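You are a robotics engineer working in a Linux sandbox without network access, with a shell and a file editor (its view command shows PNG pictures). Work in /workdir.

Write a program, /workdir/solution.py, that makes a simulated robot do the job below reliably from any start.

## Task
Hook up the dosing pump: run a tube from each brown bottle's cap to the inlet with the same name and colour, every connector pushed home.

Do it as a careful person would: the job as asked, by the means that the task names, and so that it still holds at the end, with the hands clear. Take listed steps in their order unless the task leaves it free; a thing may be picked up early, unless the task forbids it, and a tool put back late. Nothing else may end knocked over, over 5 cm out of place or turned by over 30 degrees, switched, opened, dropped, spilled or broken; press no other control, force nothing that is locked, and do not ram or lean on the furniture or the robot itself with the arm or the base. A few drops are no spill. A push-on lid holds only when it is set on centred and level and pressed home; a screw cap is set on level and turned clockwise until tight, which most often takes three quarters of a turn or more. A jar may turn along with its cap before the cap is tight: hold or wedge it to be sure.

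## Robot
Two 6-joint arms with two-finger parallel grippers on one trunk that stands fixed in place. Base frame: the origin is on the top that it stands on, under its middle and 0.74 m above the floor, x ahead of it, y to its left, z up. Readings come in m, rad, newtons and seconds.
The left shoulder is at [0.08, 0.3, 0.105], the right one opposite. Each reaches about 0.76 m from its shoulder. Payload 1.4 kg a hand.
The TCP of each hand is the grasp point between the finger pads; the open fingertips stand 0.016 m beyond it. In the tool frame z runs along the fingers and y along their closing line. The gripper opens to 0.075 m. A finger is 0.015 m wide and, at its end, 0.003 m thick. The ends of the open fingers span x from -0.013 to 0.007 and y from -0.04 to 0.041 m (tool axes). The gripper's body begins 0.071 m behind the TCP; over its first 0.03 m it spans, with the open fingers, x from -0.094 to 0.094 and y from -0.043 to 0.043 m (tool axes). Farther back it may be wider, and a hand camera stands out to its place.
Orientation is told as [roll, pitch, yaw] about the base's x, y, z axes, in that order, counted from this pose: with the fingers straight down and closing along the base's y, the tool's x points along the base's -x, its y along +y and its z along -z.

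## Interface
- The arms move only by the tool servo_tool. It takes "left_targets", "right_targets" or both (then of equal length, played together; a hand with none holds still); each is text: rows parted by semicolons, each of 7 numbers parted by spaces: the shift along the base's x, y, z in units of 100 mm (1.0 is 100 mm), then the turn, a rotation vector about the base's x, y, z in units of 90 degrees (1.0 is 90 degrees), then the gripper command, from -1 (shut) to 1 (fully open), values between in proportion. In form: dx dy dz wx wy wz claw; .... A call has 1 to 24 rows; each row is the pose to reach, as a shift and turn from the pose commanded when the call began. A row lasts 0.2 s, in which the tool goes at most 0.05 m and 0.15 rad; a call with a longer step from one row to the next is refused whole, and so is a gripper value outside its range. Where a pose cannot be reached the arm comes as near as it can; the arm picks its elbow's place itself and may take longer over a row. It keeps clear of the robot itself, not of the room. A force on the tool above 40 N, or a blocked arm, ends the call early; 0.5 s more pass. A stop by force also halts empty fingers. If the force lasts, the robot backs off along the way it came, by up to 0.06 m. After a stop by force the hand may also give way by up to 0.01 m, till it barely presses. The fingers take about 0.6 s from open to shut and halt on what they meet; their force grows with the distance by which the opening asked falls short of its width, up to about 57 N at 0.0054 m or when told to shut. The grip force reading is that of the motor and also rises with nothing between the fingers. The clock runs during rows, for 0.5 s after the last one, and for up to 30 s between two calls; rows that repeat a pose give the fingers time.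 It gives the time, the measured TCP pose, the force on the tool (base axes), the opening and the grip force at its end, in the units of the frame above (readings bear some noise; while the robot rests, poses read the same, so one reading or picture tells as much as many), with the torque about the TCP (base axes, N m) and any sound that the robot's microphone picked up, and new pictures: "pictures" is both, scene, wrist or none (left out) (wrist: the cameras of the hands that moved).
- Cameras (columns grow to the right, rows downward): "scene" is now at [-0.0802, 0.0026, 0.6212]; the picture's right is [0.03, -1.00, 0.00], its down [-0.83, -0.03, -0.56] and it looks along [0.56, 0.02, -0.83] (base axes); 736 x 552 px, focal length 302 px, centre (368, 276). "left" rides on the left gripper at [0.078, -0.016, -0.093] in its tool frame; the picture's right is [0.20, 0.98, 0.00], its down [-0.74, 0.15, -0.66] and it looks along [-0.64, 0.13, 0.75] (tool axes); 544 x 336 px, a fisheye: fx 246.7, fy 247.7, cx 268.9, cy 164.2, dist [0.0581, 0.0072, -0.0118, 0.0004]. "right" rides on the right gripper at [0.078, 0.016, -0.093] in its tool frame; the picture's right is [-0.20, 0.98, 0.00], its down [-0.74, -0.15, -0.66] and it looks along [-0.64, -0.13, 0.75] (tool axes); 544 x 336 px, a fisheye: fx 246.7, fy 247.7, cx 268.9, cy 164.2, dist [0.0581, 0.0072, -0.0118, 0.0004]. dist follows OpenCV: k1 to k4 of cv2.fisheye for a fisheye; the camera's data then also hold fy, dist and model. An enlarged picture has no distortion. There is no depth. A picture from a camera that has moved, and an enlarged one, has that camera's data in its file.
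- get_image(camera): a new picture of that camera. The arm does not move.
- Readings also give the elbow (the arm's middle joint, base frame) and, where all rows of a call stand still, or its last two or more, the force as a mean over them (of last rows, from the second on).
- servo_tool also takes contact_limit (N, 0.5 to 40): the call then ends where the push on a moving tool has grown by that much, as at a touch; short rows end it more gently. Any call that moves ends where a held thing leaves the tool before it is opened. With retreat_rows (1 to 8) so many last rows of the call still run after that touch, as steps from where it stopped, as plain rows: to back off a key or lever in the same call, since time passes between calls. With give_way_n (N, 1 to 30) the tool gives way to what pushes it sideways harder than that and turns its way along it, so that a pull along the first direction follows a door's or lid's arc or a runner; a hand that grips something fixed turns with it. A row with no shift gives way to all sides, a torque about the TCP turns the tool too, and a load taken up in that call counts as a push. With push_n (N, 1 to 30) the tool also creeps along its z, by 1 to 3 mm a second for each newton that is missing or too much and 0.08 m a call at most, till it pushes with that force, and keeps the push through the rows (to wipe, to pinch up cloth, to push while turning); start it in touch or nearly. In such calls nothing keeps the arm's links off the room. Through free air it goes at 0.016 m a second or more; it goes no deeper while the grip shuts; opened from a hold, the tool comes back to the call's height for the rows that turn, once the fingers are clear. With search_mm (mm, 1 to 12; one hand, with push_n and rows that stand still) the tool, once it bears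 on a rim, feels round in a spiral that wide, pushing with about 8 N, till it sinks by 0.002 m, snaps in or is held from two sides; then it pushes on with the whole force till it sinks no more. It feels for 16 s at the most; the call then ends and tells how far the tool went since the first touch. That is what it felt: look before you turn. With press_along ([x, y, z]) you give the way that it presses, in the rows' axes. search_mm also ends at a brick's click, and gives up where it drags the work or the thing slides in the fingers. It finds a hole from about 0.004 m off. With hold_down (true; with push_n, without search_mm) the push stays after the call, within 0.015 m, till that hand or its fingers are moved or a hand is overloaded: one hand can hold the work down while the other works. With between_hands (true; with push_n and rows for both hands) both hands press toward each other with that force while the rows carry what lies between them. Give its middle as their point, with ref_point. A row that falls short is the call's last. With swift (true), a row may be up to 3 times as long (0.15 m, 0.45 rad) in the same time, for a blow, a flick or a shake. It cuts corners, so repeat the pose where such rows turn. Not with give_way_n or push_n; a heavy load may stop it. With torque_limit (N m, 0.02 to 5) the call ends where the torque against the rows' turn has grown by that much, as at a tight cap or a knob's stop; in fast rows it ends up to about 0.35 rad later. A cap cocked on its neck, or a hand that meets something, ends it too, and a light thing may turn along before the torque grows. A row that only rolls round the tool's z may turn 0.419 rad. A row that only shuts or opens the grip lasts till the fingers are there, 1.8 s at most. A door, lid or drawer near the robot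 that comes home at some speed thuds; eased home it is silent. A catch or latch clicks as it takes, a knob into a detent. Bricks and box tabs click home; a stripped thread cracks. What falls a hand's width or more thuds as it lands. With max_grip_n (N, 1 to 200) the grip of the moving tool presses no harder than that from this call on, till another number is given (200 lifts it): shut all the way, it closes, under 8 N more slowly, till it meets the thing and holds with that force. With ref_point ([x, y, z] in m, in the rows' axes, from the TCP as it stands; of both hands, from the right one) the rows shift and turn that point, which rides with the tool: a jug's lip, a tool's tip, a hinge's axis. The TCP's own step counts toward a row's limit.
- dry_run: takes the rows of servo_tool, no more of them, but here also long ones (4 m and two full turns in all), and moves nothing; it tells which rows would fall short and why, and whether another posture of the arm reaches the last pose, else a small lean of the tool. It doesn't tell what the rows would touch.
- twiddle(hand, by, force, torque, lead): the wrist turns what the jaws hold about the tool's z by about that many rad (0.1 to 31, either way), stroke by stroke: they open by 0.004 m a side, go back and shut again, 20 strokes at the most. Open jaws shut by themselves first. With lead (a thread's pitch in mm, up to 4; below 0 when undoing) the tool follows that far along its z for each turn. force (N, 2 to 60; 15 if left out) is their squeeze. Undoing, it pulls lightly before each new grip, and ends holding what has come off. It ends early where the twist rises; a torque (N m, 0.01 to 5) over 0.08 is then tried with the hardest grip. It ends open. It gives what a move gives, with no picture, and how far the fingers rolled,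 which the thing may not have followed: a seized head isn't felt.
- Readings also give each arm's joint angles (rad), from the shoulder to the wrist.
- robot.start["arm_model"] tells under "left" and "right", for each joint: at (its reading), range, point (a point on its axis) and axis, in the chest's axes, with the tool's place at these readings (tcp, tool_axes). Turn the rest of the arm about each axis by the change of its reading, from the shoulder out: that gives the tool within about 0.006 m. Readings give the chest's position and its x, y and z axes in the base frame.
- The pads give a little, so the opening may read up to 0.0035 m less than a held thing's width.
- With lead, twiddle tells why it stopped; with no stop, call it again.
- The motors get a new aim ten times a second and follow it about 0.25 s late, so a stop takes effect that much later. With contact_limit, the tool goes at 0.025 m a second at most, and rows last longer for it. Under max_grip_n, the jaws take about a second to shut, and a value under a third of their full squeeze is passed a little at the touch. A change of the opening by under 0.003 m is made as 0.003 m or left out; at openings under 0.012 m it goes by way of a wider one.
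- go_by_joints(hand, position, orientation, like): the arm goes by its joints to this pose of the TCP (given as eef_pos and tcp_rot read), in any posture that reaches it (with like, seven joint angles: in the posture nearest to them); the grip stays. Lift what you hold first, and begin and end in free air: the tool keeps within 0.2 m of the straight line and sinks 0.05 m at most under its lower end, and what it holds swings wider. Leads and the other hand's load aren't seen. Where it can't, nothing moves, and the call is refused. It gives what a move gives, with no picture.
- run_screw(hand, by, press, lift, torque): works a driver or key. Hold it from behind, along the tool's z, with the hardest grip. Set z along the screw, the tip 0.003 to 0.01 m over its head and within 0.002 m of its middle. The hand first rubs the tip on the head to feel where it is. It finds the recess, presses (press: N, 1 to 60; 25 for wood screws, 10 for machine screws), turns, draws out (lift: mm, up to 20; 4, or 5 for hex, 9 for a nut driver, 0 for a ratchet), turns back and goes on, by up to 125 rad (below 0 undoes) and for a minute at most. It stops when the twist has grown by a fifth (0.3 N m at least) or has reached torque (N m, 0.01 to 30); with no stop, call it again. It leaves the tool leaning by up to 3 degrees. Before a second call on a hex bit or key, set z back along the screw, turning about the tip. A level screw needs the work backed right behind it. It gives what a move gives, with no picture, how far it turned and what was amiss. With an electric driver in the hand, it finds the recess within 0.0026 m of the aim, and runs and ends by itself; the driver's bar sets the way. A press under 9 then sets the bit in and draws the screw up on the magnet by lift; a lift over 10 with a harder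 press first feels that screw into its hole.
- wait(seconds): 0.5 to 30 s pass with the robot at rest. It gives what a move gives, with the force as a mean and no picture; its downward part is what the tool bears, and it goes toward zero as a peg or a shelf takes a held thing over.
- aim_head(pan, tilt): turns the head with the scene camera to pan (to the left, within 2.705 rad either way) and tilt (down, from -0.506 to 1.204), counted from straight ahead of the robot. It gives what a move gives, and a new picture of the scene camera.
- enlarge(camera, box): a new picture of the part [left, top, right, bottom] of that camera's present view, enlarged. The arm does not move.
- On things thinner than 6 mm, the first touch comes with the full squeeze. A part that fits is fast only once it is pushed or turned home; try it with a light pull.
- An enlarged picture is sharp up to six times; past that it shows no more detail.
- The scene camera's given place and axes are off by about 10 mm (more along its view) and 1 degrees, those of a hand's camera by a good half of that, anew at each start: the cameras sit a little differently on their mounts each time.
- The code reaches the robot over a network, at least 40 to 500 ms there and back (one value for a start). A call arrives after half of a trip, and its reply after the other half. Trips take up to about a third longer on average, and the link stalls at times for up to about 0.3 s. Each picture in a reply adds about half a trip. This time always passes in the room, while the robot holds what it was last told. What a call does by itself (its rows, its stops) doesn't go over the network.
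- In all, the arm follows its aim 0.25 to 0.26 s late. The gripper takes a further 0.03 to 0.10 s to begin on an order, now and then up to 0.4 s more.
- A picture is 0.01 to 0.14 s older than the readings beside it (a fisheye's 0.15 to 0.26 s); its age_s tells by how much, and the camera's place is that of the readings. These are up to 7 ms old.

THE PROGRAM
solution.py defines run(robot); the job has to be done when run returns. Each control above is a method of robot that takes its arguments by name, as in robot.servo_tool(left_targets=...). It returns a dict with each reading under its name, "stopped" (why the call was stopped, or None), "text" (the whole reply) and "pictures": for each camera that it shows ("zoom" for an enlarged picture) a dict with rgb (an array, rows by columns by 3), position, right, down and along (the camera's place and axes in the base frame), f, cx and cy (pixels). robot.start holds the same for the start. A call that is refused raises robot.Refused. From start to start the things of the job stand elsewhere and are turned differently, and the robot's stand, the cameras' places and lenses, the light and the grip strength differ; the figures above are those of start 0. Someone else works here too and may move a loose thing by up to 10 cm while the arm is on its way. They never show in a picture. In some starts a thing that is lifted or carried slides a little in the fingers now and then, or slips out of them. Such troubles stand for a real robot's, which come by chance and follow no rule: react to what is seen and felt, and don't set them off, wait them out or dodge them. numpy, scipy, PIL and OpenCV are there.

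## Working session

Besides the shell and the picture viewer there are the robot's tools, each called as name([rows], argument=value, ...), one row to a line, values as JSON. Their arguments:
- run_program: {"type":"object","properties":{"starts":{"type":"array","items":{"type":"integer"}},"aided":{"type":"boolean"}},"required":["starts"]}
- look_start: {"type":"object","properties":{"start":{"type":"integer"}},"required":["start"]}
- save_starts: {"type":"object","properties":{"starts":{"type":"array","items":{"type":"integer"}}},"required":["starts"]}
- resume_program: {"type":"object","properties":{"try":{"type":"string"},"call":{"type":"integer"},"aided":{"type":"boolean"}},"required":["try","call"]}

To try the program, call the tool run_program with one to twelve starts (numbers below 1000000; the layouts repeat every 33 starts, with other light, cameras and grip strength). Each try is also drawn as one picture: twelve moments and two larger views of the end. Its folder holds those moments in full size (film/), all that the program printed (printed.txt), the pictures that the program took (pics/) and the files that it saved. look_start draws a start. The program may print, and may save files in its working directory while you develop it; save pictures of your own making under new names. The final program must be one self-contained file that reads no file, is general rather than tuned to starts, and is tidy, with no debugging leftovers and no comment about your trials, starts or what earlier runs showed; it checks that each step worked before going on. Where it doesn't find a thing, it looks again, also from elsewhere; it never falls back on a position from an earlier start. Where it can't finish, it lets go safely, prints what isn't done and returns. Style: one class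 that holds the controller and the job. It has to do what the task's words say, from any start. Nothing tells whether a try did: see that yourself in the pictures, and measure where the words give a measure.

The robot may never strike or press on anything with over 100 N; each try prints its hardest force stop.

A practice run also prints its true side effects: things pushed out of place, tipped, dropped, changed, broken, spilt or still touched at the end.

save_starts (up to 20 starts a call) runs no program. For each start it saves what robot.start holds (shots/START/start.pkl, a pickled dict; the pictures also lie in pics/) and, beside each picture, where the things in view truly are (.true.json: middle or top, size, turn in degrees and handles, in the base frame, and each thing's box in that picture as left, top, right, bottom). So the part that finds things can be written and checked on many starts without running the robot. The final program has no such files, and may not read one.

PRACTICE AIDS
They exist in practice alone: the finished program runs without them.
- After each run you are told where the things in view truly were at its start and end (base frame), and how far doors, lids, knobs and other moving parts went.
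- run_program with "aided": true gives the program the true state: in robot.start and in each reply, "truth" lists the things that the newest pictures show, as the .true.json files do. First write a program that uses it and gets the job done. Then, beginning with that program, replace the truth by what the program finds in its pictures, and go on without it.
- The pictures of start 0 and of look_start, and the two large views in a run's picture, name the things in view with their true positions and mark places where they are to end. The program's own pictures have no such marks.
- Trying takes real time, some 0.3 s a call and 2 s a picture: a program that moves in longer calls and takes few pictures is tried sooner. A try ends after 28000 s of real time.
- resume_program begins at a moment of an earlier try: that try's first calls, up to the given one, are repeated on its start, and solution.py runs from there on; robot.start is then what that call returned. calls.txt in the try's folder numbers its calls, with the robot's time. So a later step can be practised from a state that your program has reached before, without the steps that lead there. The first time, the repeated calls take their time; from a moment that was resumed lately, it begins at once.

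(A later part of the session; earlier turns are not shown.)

View /workdir/v/m0.png

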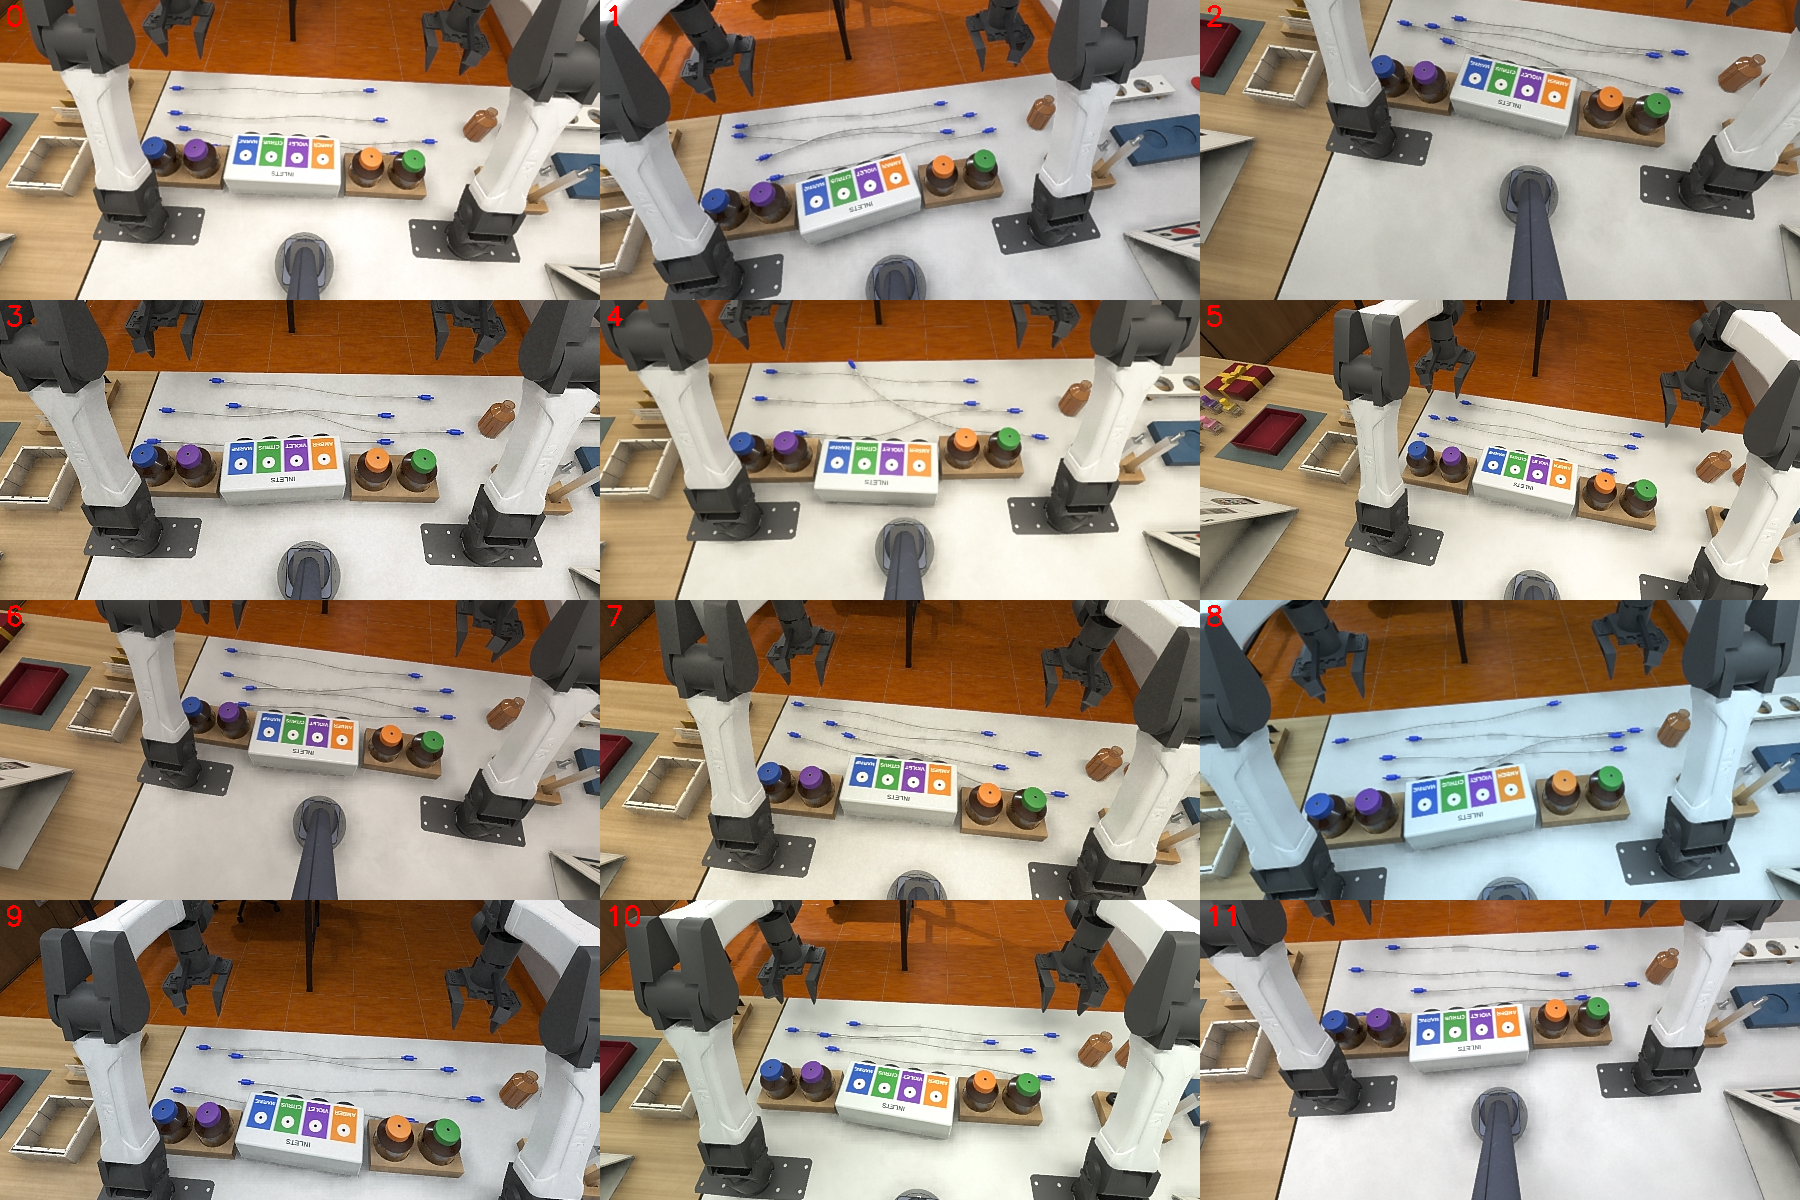

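View /workdir/v/m1.png

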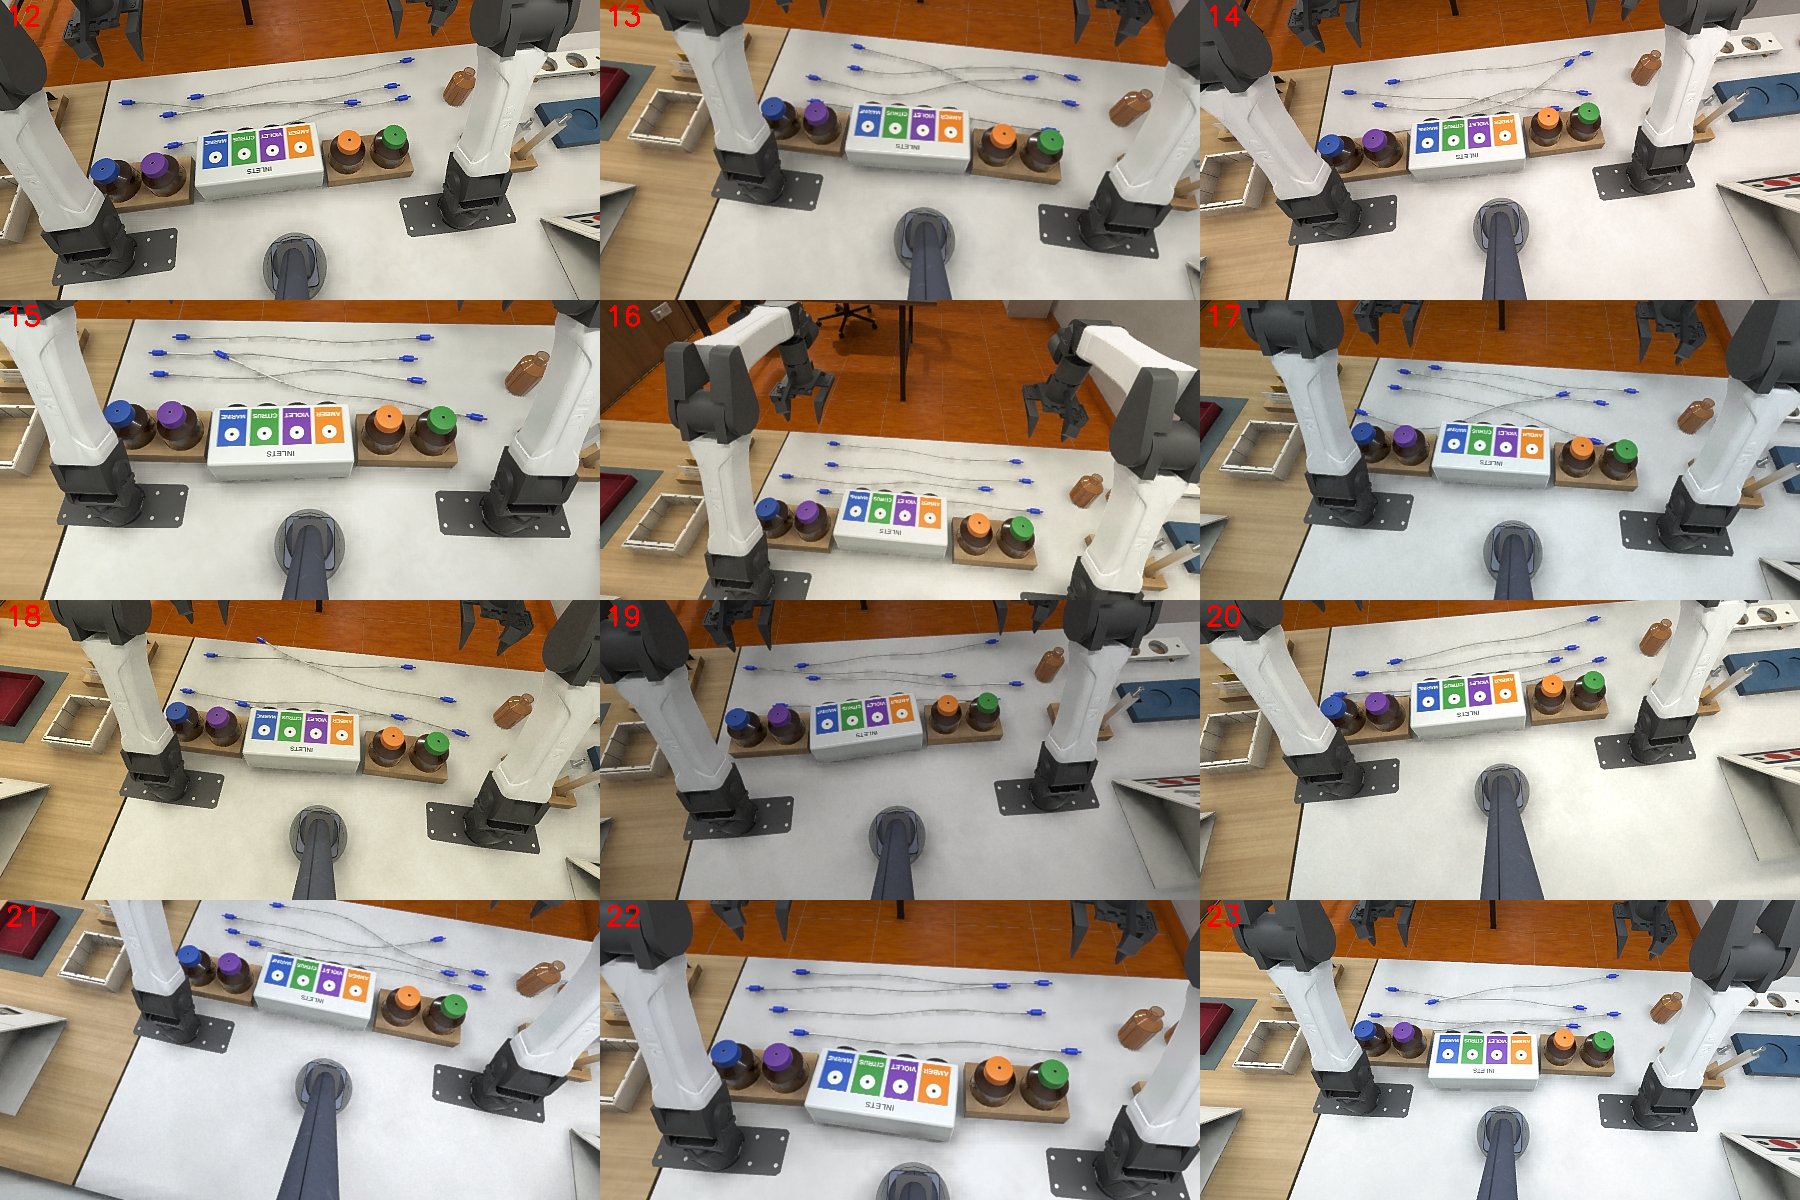

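View /workdir/v/m2.png

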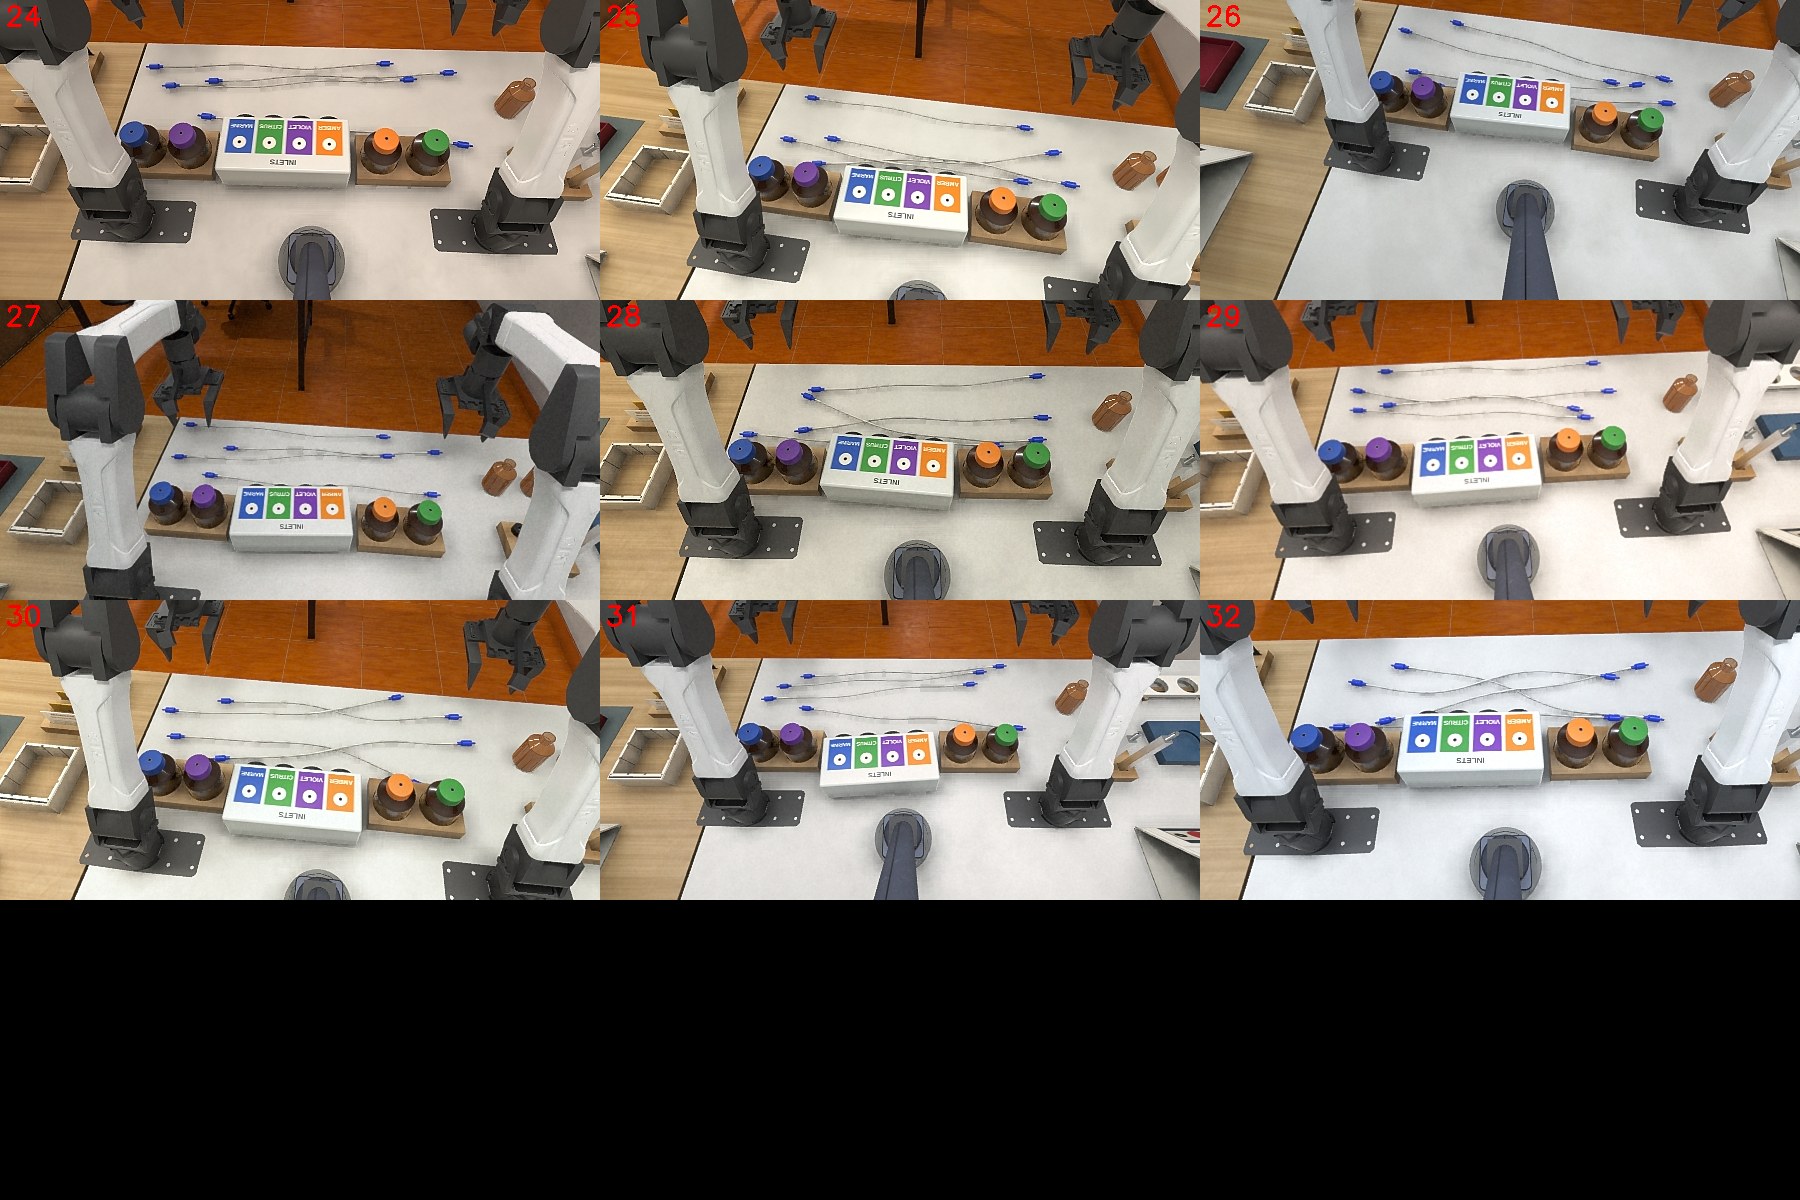

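```bash
cd /workdir && python3 - <<'E'
import json,collections
for s in range(33):
    T=json.load(open(f'shots/{s}/pics/000_scene.true.json'))['things']
    c=[t for t in T if t['name']=='tube connector']
    b=[t for t in T if t['name']=='marine feed bottle']
    print(s,b[0]['centre'][0],' | '.join(f"{t['centre'][0]:.3f},{t['centre'][1]:.3f},{t['yaw']:.0f},{t['tilt']}" for t in c))
E
```

```text
0 0.175 0.410,-0.148,3,90 | 0.387,0.345,-177,90 | 0.269,-0.275,2,90 | 0.227,0.217,-170,88 | 0.321,-0.167,1,90 | 0.312,0.327,-179,90 | 0.232,-0.197,-5,90 | 0.271,0.295,176,90
1 0.175 0.391,-0.167,-1,90 | 0.401,0.327,179,90 | 0.344,-0.229,-1,90 | 0.305,0.260,-165,89 | 0.305,-0.163,-7,90 | 0.373,0.325,169,90 | 0.293,-0.262,5,90 | 0.250,0.230,-175,90
2 0.175 0.355,-0.283,-2,90 | 0.370,0.211,178,90 | 0.339,-0.229,0,90 | 0.340,0.266,179,90 | 0.260,-0.268,-7,90 | 0.306,0.223,169,90 | 0.338,0.330,175,90
3 0.175 0.377,-0.260,-5,90 | 0.418,0.233,175,90 | 0.286,-0.306,-3,90 | 0.346,0.181,178,90 | 0.326,-0.164,-3,90 | 0.330,0.329,177,90 | 0.260,-0.155,1,90 | 0.250,0.339,-179,90
4 0.175 0.378,-0.166,-5,90 | 0.417,0.326,176,90 | 0.223,-0.297,-11,90 | 0.436,0.126,123,89 | 0.313,-0.160,-3,90 | 0.336,0.334,177,90 | 0.291,-0.256,-4,90 | 0.243,0.229,177,90
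5 0.225 0.436,-0.228,-3,90 | 0.460,0.266,177,90 | 0.393,-0.209,0,90 | 0.393,0.285,-180,90 | 0.353,-0.156,-4,90 | 0.389,0.337,174,90 | 0.310,-0.150,-2,90 | 0.324,0.344,178,90
6 0.175 0.400,-0.195,-1,90 | 0.405,0.299,179,90 | 0.289,-0.269,5,90 | 0.245,0.223,-175,90 | 0.365,-0.271,7,90 | 0.292,0.217,-169,88 | 0.300,-0.206,-3,90 | 0.326,0.287,177,90
7 0.175 0.376,-0.147,-5,90 | 0.417,0.345,175,90 | 0.234,-0.287,-2,90 | 0.334,0.193,168,90 | 0.330,-0.248,-4,90 | 0.365,0.245,176,90 | 0.286,-0.168,-4,90 | 0.322,0.322,169,90
8 0.175 0.422,-0.151,6,90 | 0.367,0.340,-174,90 | 0.326,-0.316,-4,90 | 0.356,0.177,177,90 | 0.282,-0.265,-1,90 | 0.312,0.229,178,90 | 0.316,-0.271,-3,90 | 0.264,0.214,178,90
9 0.175 0.385,-0.181,0,90 | 0.381,0.313,-180,90 | 0.360,-0.266,0,90 | 0.362,0.228,180,90 | 0.290,-0.305,-1,90 | 0.295,0.189,179,90 | 0.231,-0.161,-4,90 | 0.264,0.332,176,90
10 0.225 0.409,-0.312,-1,90 | 0.415,0.182,179,90 | 0.359,-0.246,-2,90 | 0.376,0.248,178,90 | 0.379,-0.161,-1,90 | 0.387,0.333,179,90 | 0.290,-0.273,-5,90 | 0.337,0.219,175,90
11 0.175 0.389,-0.247,-3,90 | 0.416,0.246,177,90 | 0.276,-0.321,-1,90 | 0.288,0.173,179,90 | 0.313,-0.167,-5,90 | 0.353,0.325,175,90 | 0.248,-0.199,2,90 | 0.232,0.295,-178,90
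12 0.175 0.414,-0.309,5,90 | 0.373,0.183,-175,90 | 0.345,-0.255,0,90 | 0.333,0.238,-177,88 | 0.313,-0.158,-5,90 | 0.378,0.331,174,90 | 0.310,-0.270,6,90 | 0.258,0.222,-174,90
13 0.175 0.317,-0.281,-8,90 | 0.410,0.202,170,90 | 0.386,-0.293,-15,90 | 0.347,0.195,177,90 | 0.374,-0.200,12,90 | 0.309,0.281,175,90 | 0.245,-0.234,0,90 | 0.248,0.260,180,90
14 0.175 0.390,-0.269,2,90 | 0.371,0.224,-178,90 | 0.366,-0.218,32,90 | 0.235,0.249,179,90 | 0.273,-0.232,-17,90 | 0.309,0.251,164,90 | 0.242,-0.155,-10,90 | 0.355,0.326,169,90
15 0.175 0.408,-0.223,1,90 | 0.399,0.271,-179,90 | 0.354,-0.184,0,90 | 0.358,0.310,180,90 | 0.304,-0.195,-7,90 | 0.309,0.296,180,90 | 0.228,-0.292,-11,90 | 0.354,0.182,154,90
16 0.175 0.392,-0.251,-2,90 | 0.412,0.242,178,90 | 0.335,-0.264,-1,90 | 0.344,0.230,179,90 | 0.305,-0.161,0,90 | 0.301,0.333,-180,90 | 0.257,-0.267,-1,90 | 0.268,0.227,179,90
17 0.175 0.384,-0.267,-4,90 | 0.422,0.226,176,90 | 0.343,-0.190,-8,90 | 0.402,0.301,173,90 | 0.362,-0.100,18,89 | 0.275,0.368,164,90 | 0.239,-0.168,-17,90 | 0.352,0.311,177,90
18 0.175 0.418,-0.175,3,90 | 0.391,0.319,-178,90 | 0.334,-0.263,-8,90 | 0.466,0.206,151,77 | 0.273,-0.151,-5,88 | 0.279,0.342,177,90 | 0.251,-0.282,-14,90 | 0.260,0.205,173,90
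19 0.225 0.463,-0.276,5,90 | 0.420,0.216,-175,90 | 0.326,-0.307,-6,90 | 0.379,0.184,174,90 | 0.362,-0.148,-7,90 | 0.421,0.343,173,90 | 0.287,-0.240,-2,90 | 0.305,0.254,178,90
20 0.175 0.398,-0.270,8,90 | 0.326,0.219,-172,90 | 0.278,-0.256,8,90 | 0.235,0.235,-179,90 | 0.318,-0.199,2,90 | 0.302,0.295,-178,90 | 0.289,-0.154,9,90 | 0.252,0.338,-179,90
21 0.175 0.312,-0.284,-5,90 | 0.400,0.193,-175,90 | 0.381,-0.191,20,90 | 0.344,0.294,-179,90 | 0.297,-0.219,-4,90 | 0.305,0.274,180,90 | 0.274,-0.277,-1,90 | 0.283,0.217,179,90
22 0.175 0.416,-0.239,1,90 | 0.411,0.255,-179,90 | 0.403,-0.154,5,90 | 0.364,0.338,-175,90 | 0.344,-0.216,3,90 | 0.317,0.278,-177,90 | 0.264,-0.268,-1,90 | 0.269,0.226,179,90
23 0.175 0.296,-0.266,6,90 | 0.418,-0.280,11,90 | 0.307,0.200,-161,87 | 0.311,-0.181,-4,90 | 0.342,0.312,177,90 | 0.256,-0.161,0,90 | 0.262,0.333,-178,90
24 0.175 0.403,-0.149,3,90 | 0.380,0.345,-177,90 | 0.382,-0.281,4,90 | 0.347,0.213,-176,90 | 0.362,-0.194,5,90 | 0.333,0.299,-177,90 | 0.215,-0.279,-7,90 | 0.262,0.212,174,90
25 0.175 0.396,-0.193,-2,90 | 0.411,0.301,178,90 | 0.339,-0.247,14,90 | 0.243,0.237,-169,90 | 0.269,-0.271,-4,90 | 0.306,0.222,179,90 | 0.263,-0.178,-1,90 | 0.291,0.315,177,90
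26 0.175 0.326,-0.266,-10,90 | 0.410,0.221,170,90 | 0.266,-0.268,5,90 | 0.232,0.225,-176,90 | 0.300,-0.152,-2,90 | 0.368,0.337,171,90 | 0.302,-0.207,17,90 | 0.258,0.284,-179,90
27 0.225 0.471,-0.151,0,90 | 0.471,0.343,-180,90 | 0.432,-0.271,3,90 | 0.405,0.222,-177,90 | 0.412,-0.155,5,90 | 0.370,0.337,-175,90 | 0.316,-0.243,-1,90 | 0.326,0.251,179,90
28 0.175 0.415,-0.268,6,90 | 0.371,0.224,-177,90 | 0.305,-0.258,0,90 | 0.268,0.233,-170,90 | 0.257,0.343,178,90 | 0.253,-0.238,5,90 | 0.352,0.238,155,90
29 0.175 0.423,-0.227,0,90 | 0.424,0.267,180,90 | 0.339,-0.246,-4,90 | 0.328,0.248,-176,90 | 0.296,-0.162,-17,90 | 0.371,0.321,167,90 | 0.273,-0.181,-6,90 | 0.318,0.310,175,90
30 0.175 0.389,-0.256,5,90 | 0.379,0.235,-175,90 | 0.429,-0.137,18,90 | 0.342,0.347,-178,90 | 0.326,-0.273,7,90 | 0.240,0.212,-170,90 | 0.280,0.315,-176,90
31 0.175 0.420,-0.245,4,90 | 0.385,0.248,-176,90 | 0.400,-0.191,5,90 | 0.353,0.301,-175,90 | 0.362,-0.163,5,90 | 0.316,0.329,-175,90 | 0.238,-0.258,-6,90 | 0.289,0.234,174,90
32 0.175 0.244,-0.270,-10,90 | 0.372,0.203,170,90 | 0.360,-0.268,11,90 | 0.250,0.214,-167,90 | 0.336,-0.206,-9,89 | 0.334,0.280,168,90 | 0.247,-0.199,-4,90 | 0.240,0.294,-178,90
```

```bash
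cd /workdir && cat > solution.py <<'E'
import numpy as np, json, time
def run(robot):
    print(robot.start.keys())
    print(json.dumps(robot.start.get('truth'))[:3000])
    r=robot.enlarge(camera='scene',box=[190,280,310,370]); print(r['text']); print({k:v for k,v in r['pictures']['zoom'].items() if k!='rgb'}, r['pictures']['zoom']['rgb'].shape)
    r=robot.enlarge(camera='scene',box=[280,280,400,370])
    r=robot.enlarge(camera='scene',box=[390,280,510,370])
    r=robot.enlarge(camera='scene',box=[200,200,520,400])
    r=robot.enlarge(camera='left',box=[270,55,360,115]); print(r['text']); print({k:v for k,v in r['pictures']['zoom'].items() if k!='rgb'}, r['pictures']['zoom']['rgb'].shape)
    print(json.dumps(r.get('truth'))[:3000])
    rows=';'.join(f'{-0.1*i} 0 {0.05*i} 0 0 {-0.09*i} {1-0.15*i}' for i in range(1,11))
    rows2=';'.join(f'{-0.1*i} {0.1*i} {0.05*i} 0 0 {0.09*i} {1-0.2*i}' for i in range(1,11))
    r=robot.servo_tool(left_targets=rows,right_targets=rows2,pictures='both'); print(r['text']); print(r.keys())
    print(json.dumps(r.get('truth'))[:6000])
    r=robot.enlarge(camera='scene',box=[150,100,350,300])
    r=robot.enlarge(camera='scene',box=[380,100,580,300])
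    print(robot.dry_run(left_targets='0 -2 0 0 0 0 1;0 -3 0 0.5 0 0 1;0 -6 0 0.5 0 0 1'))
E
```

```text
(no output)
```

run_program(starts=[0], aided=true)

```text
start 0: the program ran to its end; ended at 4 s after 9 calls; force stops 0; side effects: none; picture: runs/004_start0/film.png
truly, at the start (base frame, m): feed tube middle [0.398, 0.099, 0.003]; tube connector middle [0.41, -0.148, 0.006], turned 3.0 degrees; tube connector middle [0.387, 0.345, 0.006], turned -177.0 degrees; feed tube middle [0.255, -0.028, 0.004]; tube connector middle [0.269, -0.275, 0.006], turned 2.0 degrees; tube connector middle [0.227, 0.217, 0.006], turned -170.0 degrees; feed tube middle [0.317, 0.08, 0.003]; tube connector middle [0.321, -0.167, 0.006], turned 1.0 degrees; tube connector middle [0.312, 0.327, 0.006], turned -179.0 degrees; feed tube middle [0.251, 0.049, 0.003]; tube connector middle [0.232, -0.197, 0.006], turned -5.0 degrees; tube connector middle [0.271, 0.295, 0.006], turned 176.0 degrees; catch bottle middle [0.3, -0.383, 0.046], turned 90.0 degrees; catch bottle middle [0.3, -0.467, 0.046], turned 90.0 degrees; marine feed bottle middle [0.175, 0.295, 0.055], turned 90.0 degrees; black divider middle [0.395, 0.525, 0.03], turned 90.0 degrees
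truly, at the end (base frame, m): feed tube middle [0.398, 0.099, 0.003]; tube connector middle [0.41, -0.148, 0.006], turned 3.0 degrees; tube connector middle [0.387, 0.345, 0.006], turned -177.0 degrees; feed tube middle [0.255, -0.028, 0.004]; tube connector middle [0.269, -0.275, 0.006], turned 2.0 degrees; tube connector middle [0.227, 0.217, 0.006], turned -170.0 degrees; feed tube middle [0.317, 0.08, 0.003]; tube connector middle [0.321, -0.167, 0.006], turned 1.0 degrees; tube connector middle [0.312, 0.327, 0.006], turned -179.0 degrees; feed tube middle [0.251, 0.049, 0.003]; tube connector middle [0.232, -0.197, 0.006], turned -5.0 degrees; tube connector middle [0.271, 0.295, 0.006], turned 176.0 degrees; citrus feed bottle middle [0.175, -0.195, 0.055], turned 90.0 degrees; marine feed bottle middle [0.175, 0.295, 0.055], turned 90.0 degrees; amber feed bottle middle [0.175, -0.115, 0.055], turned 90.0 degrees; violet feed bottle middle [0.175, 0.215, 0.055], turned 90.0 degrees
'feed tube', 'centre': [0.398, 0.099, 0.003], 'corners': [[0.388, 0.328, 0.006], [0.41, -0.131, 0.006], [0.41, -0.131, 0.006], [0.388, 0.328, 0.006]], 'top_z': 0.006}, {'name': 'tube connector', 'centre': [0.41, -0.148, 0.006], 'size': [0.012, 0.012, 0.036], 'yaw': 3.0, 'tilt': 90, 'foot_top_z': [-0.002, 0.014]}, {'name': 'tube connector', 'centre': [0.387, 0.345, 0.006], 'size': [0.012, 0.012, 0.036], 'yaw': -177.0, 'tilt': 90, 'foot_top_z': [-0.002, 0.014]}, {'name': 'feed tube', 'centre': [0.255, -0.028, 0.004], 'corners': [[0.23, 0.2, 0.006], [0.268, -0.258, 0.006], [0.268, -0.258, 0.006], [0.23, 0.2, 0.006]], 'top_z': 0.006}, {'name': 'tube connector', 'centre': [0.269, -0.275, 0.006], 'size': [0.012, 0.012, 0.036], 'yaw': 2.0, 'tilt': 90, 'foot_top_z': [-0.002, 0.014]}, {'name':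 'tube connector', 'centre': [0.227, 0.217, 0.006], 'size': [0.012, 0.012, 0.036], 'yaw': -170.0, 'tilt': 88, 'foot_top_z': [-0.003, 0.015]}, {'name': 'feed tube', 'centre': [0.317, 0.08, 0.003], 'corners': [[0.313, 0.31, 0.006], [0.321, -0.15, 0.006], [0.321, -0.15, 0.006], [0.313, 0.31, 0.006]], 'top_z': 0.006}, {'name': 'tube connector', 'centre': [0.321, -0.167, 0.006], 'size': [0.012, 0.012, 0.036], 'yaw': 1.0, 'tilt': 90, 'foot_top_z': [-0.002, 0.014]}, {'name': 'tube connector', 'centre': [0.312, 0.327, 0.006], 'size': [0.012, 0.012, 0.036], 'yaw': -179.0, 'tilt': 90, 'foot_top_z': [-0.002, 0.014]}, {'name': 'feed tube', 'centre': [0.251, 0.049, 0.003], 'corners': [[0.234, -0.18, 0.006], [0.234, -0.18, 0.006], [0.27, 0.278, 0.006], [0.27, 0.278, 0.006]], 'top_z': 0.006}, {'name': 'tube connector', 'centre': [0.232, -0.197, 0.006], 'size': [0.012, 0.012, 0.036], 'yaw': -5.0, 'tilt': 90, 'foot_top_z': [-0.002, 0.014]}, {'name': 'tube connector', 'centre': [0.271, 0.295, 0.006], 'size': [0.012, 0.012, 0.036], 'yaw': 176.0, 'tilt': 90, 'foot_top_z': [-0.002, 0.014]}, {'name': 'citrus feed bottle', 'centre': [0.175, -0.195, 0.055], 'size': [0.064, 0.064, 0.098], 'yaw': 90.0, 'tilt': 0, 'foot_top_z': [0.006, 0.104]}, {'name': 'marine feed bottle', 'centre': [0.175, 0.295, 0.055], 'size': [0.064, 0.064, 0.098], 'yaw': 90.0, 'tilt': 0, 'foot_top_z': [0.006, 0.104]}, {'name': 'amber feed bottle', 'centre': [0.175, -0.115, 0.055], 'size': [0.064, 0.064, 0.098], 'yaw': 90.0, 'tilt': 0, 'foot_top_z': [0.006, 0.104]}, {'name': 'violet feed bottle', 'centre': [0.175, 0.215, 0.055], 'size': [0.064, 0.064, 0.098], 'yaw': 90.0, 'tilt': 0, 'foot_top_z': [0.006, 0.104]}], 'pictures': {}}
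```

```bash
cd /workdir && ls -R runs/004_start0 | head -60; cat runs/004_start0/calls.txt | cut -c1-200; cut -c1-700 runs/004_start0/printed.txt
```

```text
runs/004_start0:
calls.txt
film
film.png
pics
printed.txt
solution.py

runs/004_start0/film:
00_0s.png
01_0s.png
02_0s.png
03_4s.png
04_4s.png
05_4s.png
06_4s.png
07_4s.png
08_4s.png
09_4s.png
10_4s.png
11_4s.png

runs/004_start0/pics:
000_left.json
000_left.png
000_right.json
000_right.png
000_scene.json
000_scene.png
001_zoom.json
001_zoom.png
002_zoom.json
002_zoom.png
003_zoom.json
003_zoom.png
004_zoom.json
004_zoom.png
005_zoom.json
005_zoom.png
006_left.json
006_left.png
006_right.json
006_right.png
006_scene.json
006_scene.png
007_zoom.json
007_zoom.png
008_zoom.json
008_zoom.png
1 0.1 s enlarge
2 0.3 s enlarge
3 0.5 s enlarge
4 0.7 s enlarge
5 0.9 s enlarge
6 3.6 s servo_tool
7 3.9 s enlarge
8 4.1 s enlarge
9 4.2 s dry_run
dict_keys(['stopped', 'text', 'time', 'left_eef_pos', 'left_tcp_rot', 'left_wrist_force', 'left_wrist_torque', 'left_width', 'left_finger_force', 'left_joint angles', 'left_elbow', 'right_eef_pos', 'right_tcp_rot', 'right_wrist_force', 'right_wrist_torque', 'right_width', 'right_finger_force', 'right_joint angles', 'right_elbow', 'chest position', 'chest axes', 'head pan, tilt', 'truth', 'pictures', 'arm_model'])
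[{"name": "feed tube", "centre": [0.398, 0.099, 0.003], "corners": [[0.388, 0.328, 0.006], [0.41, -0.131, 0.006], [0.41, -0.131, 0.006], [0.388, 0.328, 0.006]], "top_z": 0.006}, {"name": "tube connector", "centre": [0.41, -0.148, 0.006], "size": [0.012, 0.012, 0.036], "yaw": 3.0, "tilt": 90, "foot_top_z": [-0.002, 0.014]}, {"name": "tube connector", "centre": [0.387, 0.345, 0.006], "size": [0.012, 0.012, 0.036], "yaw": -177.0, "tilt": 90, "foot_top_z": [-0.002, 0.014]}, {"name": "feed tube", "centre": [0.255, -0.028, 0.004], "corners": [[0.23, 0.2, 0.006], [0.268, -0.258, 0.006], [0.268, -0.258, 0.006], [0.23, 0.2, 0.006]], "top_z": 0.006}, {"name": "tube connector", "centre": [0.269, -0.275
6.13 times; it has an f, cx and cy of its own
{'position': array([-0.0802,  0.0026,  0.6212]), 'right': array([ 0.0325, -0.9995,  0.    ]), 'down': array([-0.8264, -0.0269, -0.5624]), 'along': array([ 0.5621,  0.0183, -0.8269]), 'f': 1851.5, 'cx': 1091.7, 'cy': -24.5, 'age_s': 0.032} (552, 736, 3)
5.48 times; it has an f, cx and cy of its own
{'position': array([0.3222, 0.2795, 0.2208]), 'right': array([-0.2044,  0.9789, -0.0053]), 'down': array([0.7455, 0.1591, 0.6473]), 'along': array([ 0.6344,  0.1283, -0.7623]), 'f': 1352.9, 'cx': -6.2, 'cy': 735.9, 'age_s': 0.153} (544, 544, 3)
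[{"name": "feed tube", "centre": [0.398, 0.099, 0.003], "corners": [[0.388, 0.328, 0.006], [0.41, -0.131, 0.006], [0.41, -0.131, 0.006], [0.388, 0.328, 0.006]], "top_z": 0.006}, {"name": "tube connector", "centre": [0.41, -0.148, 0.006], "size": [0.012, 0.012, 0.036], "yaw": 3.0, "tilt": 90, "foot_top_z": [-0.002, 0.014]}, {"name": "tube connector", "centre": [0.387, 0.345, 0.006], "size": [0.012, 0.012, 0.036], "yaw": -177.0, "tilt": 90, "foot_top_z": [-0.002, 0.014]}, {"name": "feed tube", "centre": [0.255, -0.028, 0.004], "corners": [[0.23, 0.2, 0.006], [0.268, -0.258, 0.006], [0.268, -0.258, 0.006], [0.23, 0.2, 0.006]], "top_z": 0.006}, {"name": "tube connector", "centre": [0.269, -0.275
time: 3.6
left_eef_pos: [0.3011, 0.2949, 0.1764]
left_tcp_rot: [-0.004, 0.009, -1.398]
left_wrist_force: [0.3, -0.5, 1.3]
left_wrist_torque: [0.0, -0.02, 0.04]
left_width: 0.0192
left_finger_force: 0.2
left_joint angles: [0.197, -0.047, 0.0, 1.669, 1.527, 1.578, -1.201]
left_elbow: [0.067, 0.2991, 0.3691]
right_eef_pos: [0.3008, -0.1931, 0.1673]
right_tcp_rot: [0.014, 0.012, 1.4]
right_wrist_force: [1.1, 0.4, 0.4]
right_wrist_torque: [0.03, -0.02, 0.01]
right_width: 0.0
right_finger_force: 40.8
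right_joint angles: [0.545, 0.096, 0.0, 1.559, 1.504, 1.571, -0.855]
right_elbow: [0.099, -0.2769, 0.3679]
left joints allow a turn about the tool's z of: [0.175, -2.967]
right joints allow a turn about the tool's z of: [3.142, -1.222]
chest position: [0.0, -0.0001, 0.1049]
chest axes: [[1.0, 0.0, 0.0], [0.0, 1.0, 0.0], [0.0, 0.0, 1.0]]
head pan, tilt: [0.033, 0.974]
dict_keys(['stopped', 'text', 'time', 'left_eef_pos', 'left_tcp_rot', 'left_wrist_force', 'left_wrist_torque', 'left_width', 'left_finger_force', 'left_joint angles', 'left_elbow', 'right_eef_pos', 'right_tcp_rot', 'right_wrist_force', 'right_wrist_torque', 'right_width', 'right_finger_force', 'right_joint angles', 'right_elbow', "left joints allow a turn about the tool's z of", "right joints allow a turn about the tool's z of", 'chest position', 'chest axes', 'head pan, tilt', 'truth', 'pictures'])
[{"name": "feed tube", "centre": [0.398, 0.099, 0.003], "corners": [[0.388, 0.328, 0.006], [0.41, -0.131, 0.006], [0.41, -0.131, 0.006], [0.388, 0.328, 0.006]], "top_z": 0.006}, {"name": "tube connector", "centre": [0.41, -0.148, 0.006], "size": [0.012, 0.012, 0.036], "yaw": 3.0, "tilt": 90, "foot_top_z": [-0.002, 0.014]}, {"name": "tube connector", "centre": [0.387, 0.345, 0.006], "size": [0.012, 0.012, 0.036], "yaw": -177.0, "tilt": 90, "foot_top_z": [-0.002, 0.014]}, {"name": "feed tube", "centre": [0.255, -0.028, 0.004], "corners": [[0.23, 0.2, 0.006], [0.268, -0.258, 0.006], [0.268, -0.258, 0.006], [0.23, 0.2, 0.006]], "top_z": 0.006}, {"name": "tube connector", "centre": [0.269, -0.275
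{'stopped': None, 'text': 'left hand would fall short: row 1, 2, 3 (row 1: joint 4 at its end (1 is at the shoulder); short by 0.062 m and 0.0 rad; no clear posture reaches the last pose from here)', 'left hand would fall short': 'row 1, 2, 3 (row 1: joint 4 at its end (1 is at the shoulder); short by 0.062 m and 0.0 rad; no clear posture reaches the last pose from here)', 'truth': [{'name': 'feed tube', 'centre': [0.398, 0.099, 0.003], 'corners': [[0.388, 0.328, 0.006], [0.41, -0.131, 0.006], [0.41, -0.131, 0.006], [0.388, 0.328, 0.006]], 'top_z': 0.006}, {'name': 'tube connector', 'centre': [0.41, -0.148, 0.006], 'size': [0.012, 0.012, 0.036], 'yaw': 3.0, 'tilt': 90, 'foot_top_z': [-0.002,
```

```bash
cd /workdir && cat > grid.py <<'E'
import sys, cv2, numpy as np
# usage: grid.py out cols height files...
out,cols,h=sys.argv[1],int(sys.argv[2]),int(sys.argv[3])
ims=[]
for f in sys.argv[4:]:
    im=cv2.imread(f); s=h/im.shape[0]
    im=cv2.resize(im,None,fx=s,fy=s,interpolation=cv2.INTER_AREA if s<1 else cv2.INTER_CUBIC)[:h]
    cv2.putText(im,f.split('/')[-1][:-4],(3,14),0,0.5,(0,0,255),1); ims.append(im)
rows=[np.hstack(ims[i:i+cols]) for i in range(0,len(ims),cols)]
w=max(r.shape[1] for r in rows)
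cv2.imwrite(out,np.vstack([np.pad(r,((0,0),(0,w-r.shape[1]),(0,0))) for r in rows]))
E
P=runs/004_start0/pics; python3 grid.py v/a.png 3 450 $P/001_zoom.png $P/002_zoom.png $P/003_zoom.png $P/005_zoom.png $P/007_zoom.png $P/008_zoom.png $P/006_left.png $P/006_right.png
```

```text
(no output)
```

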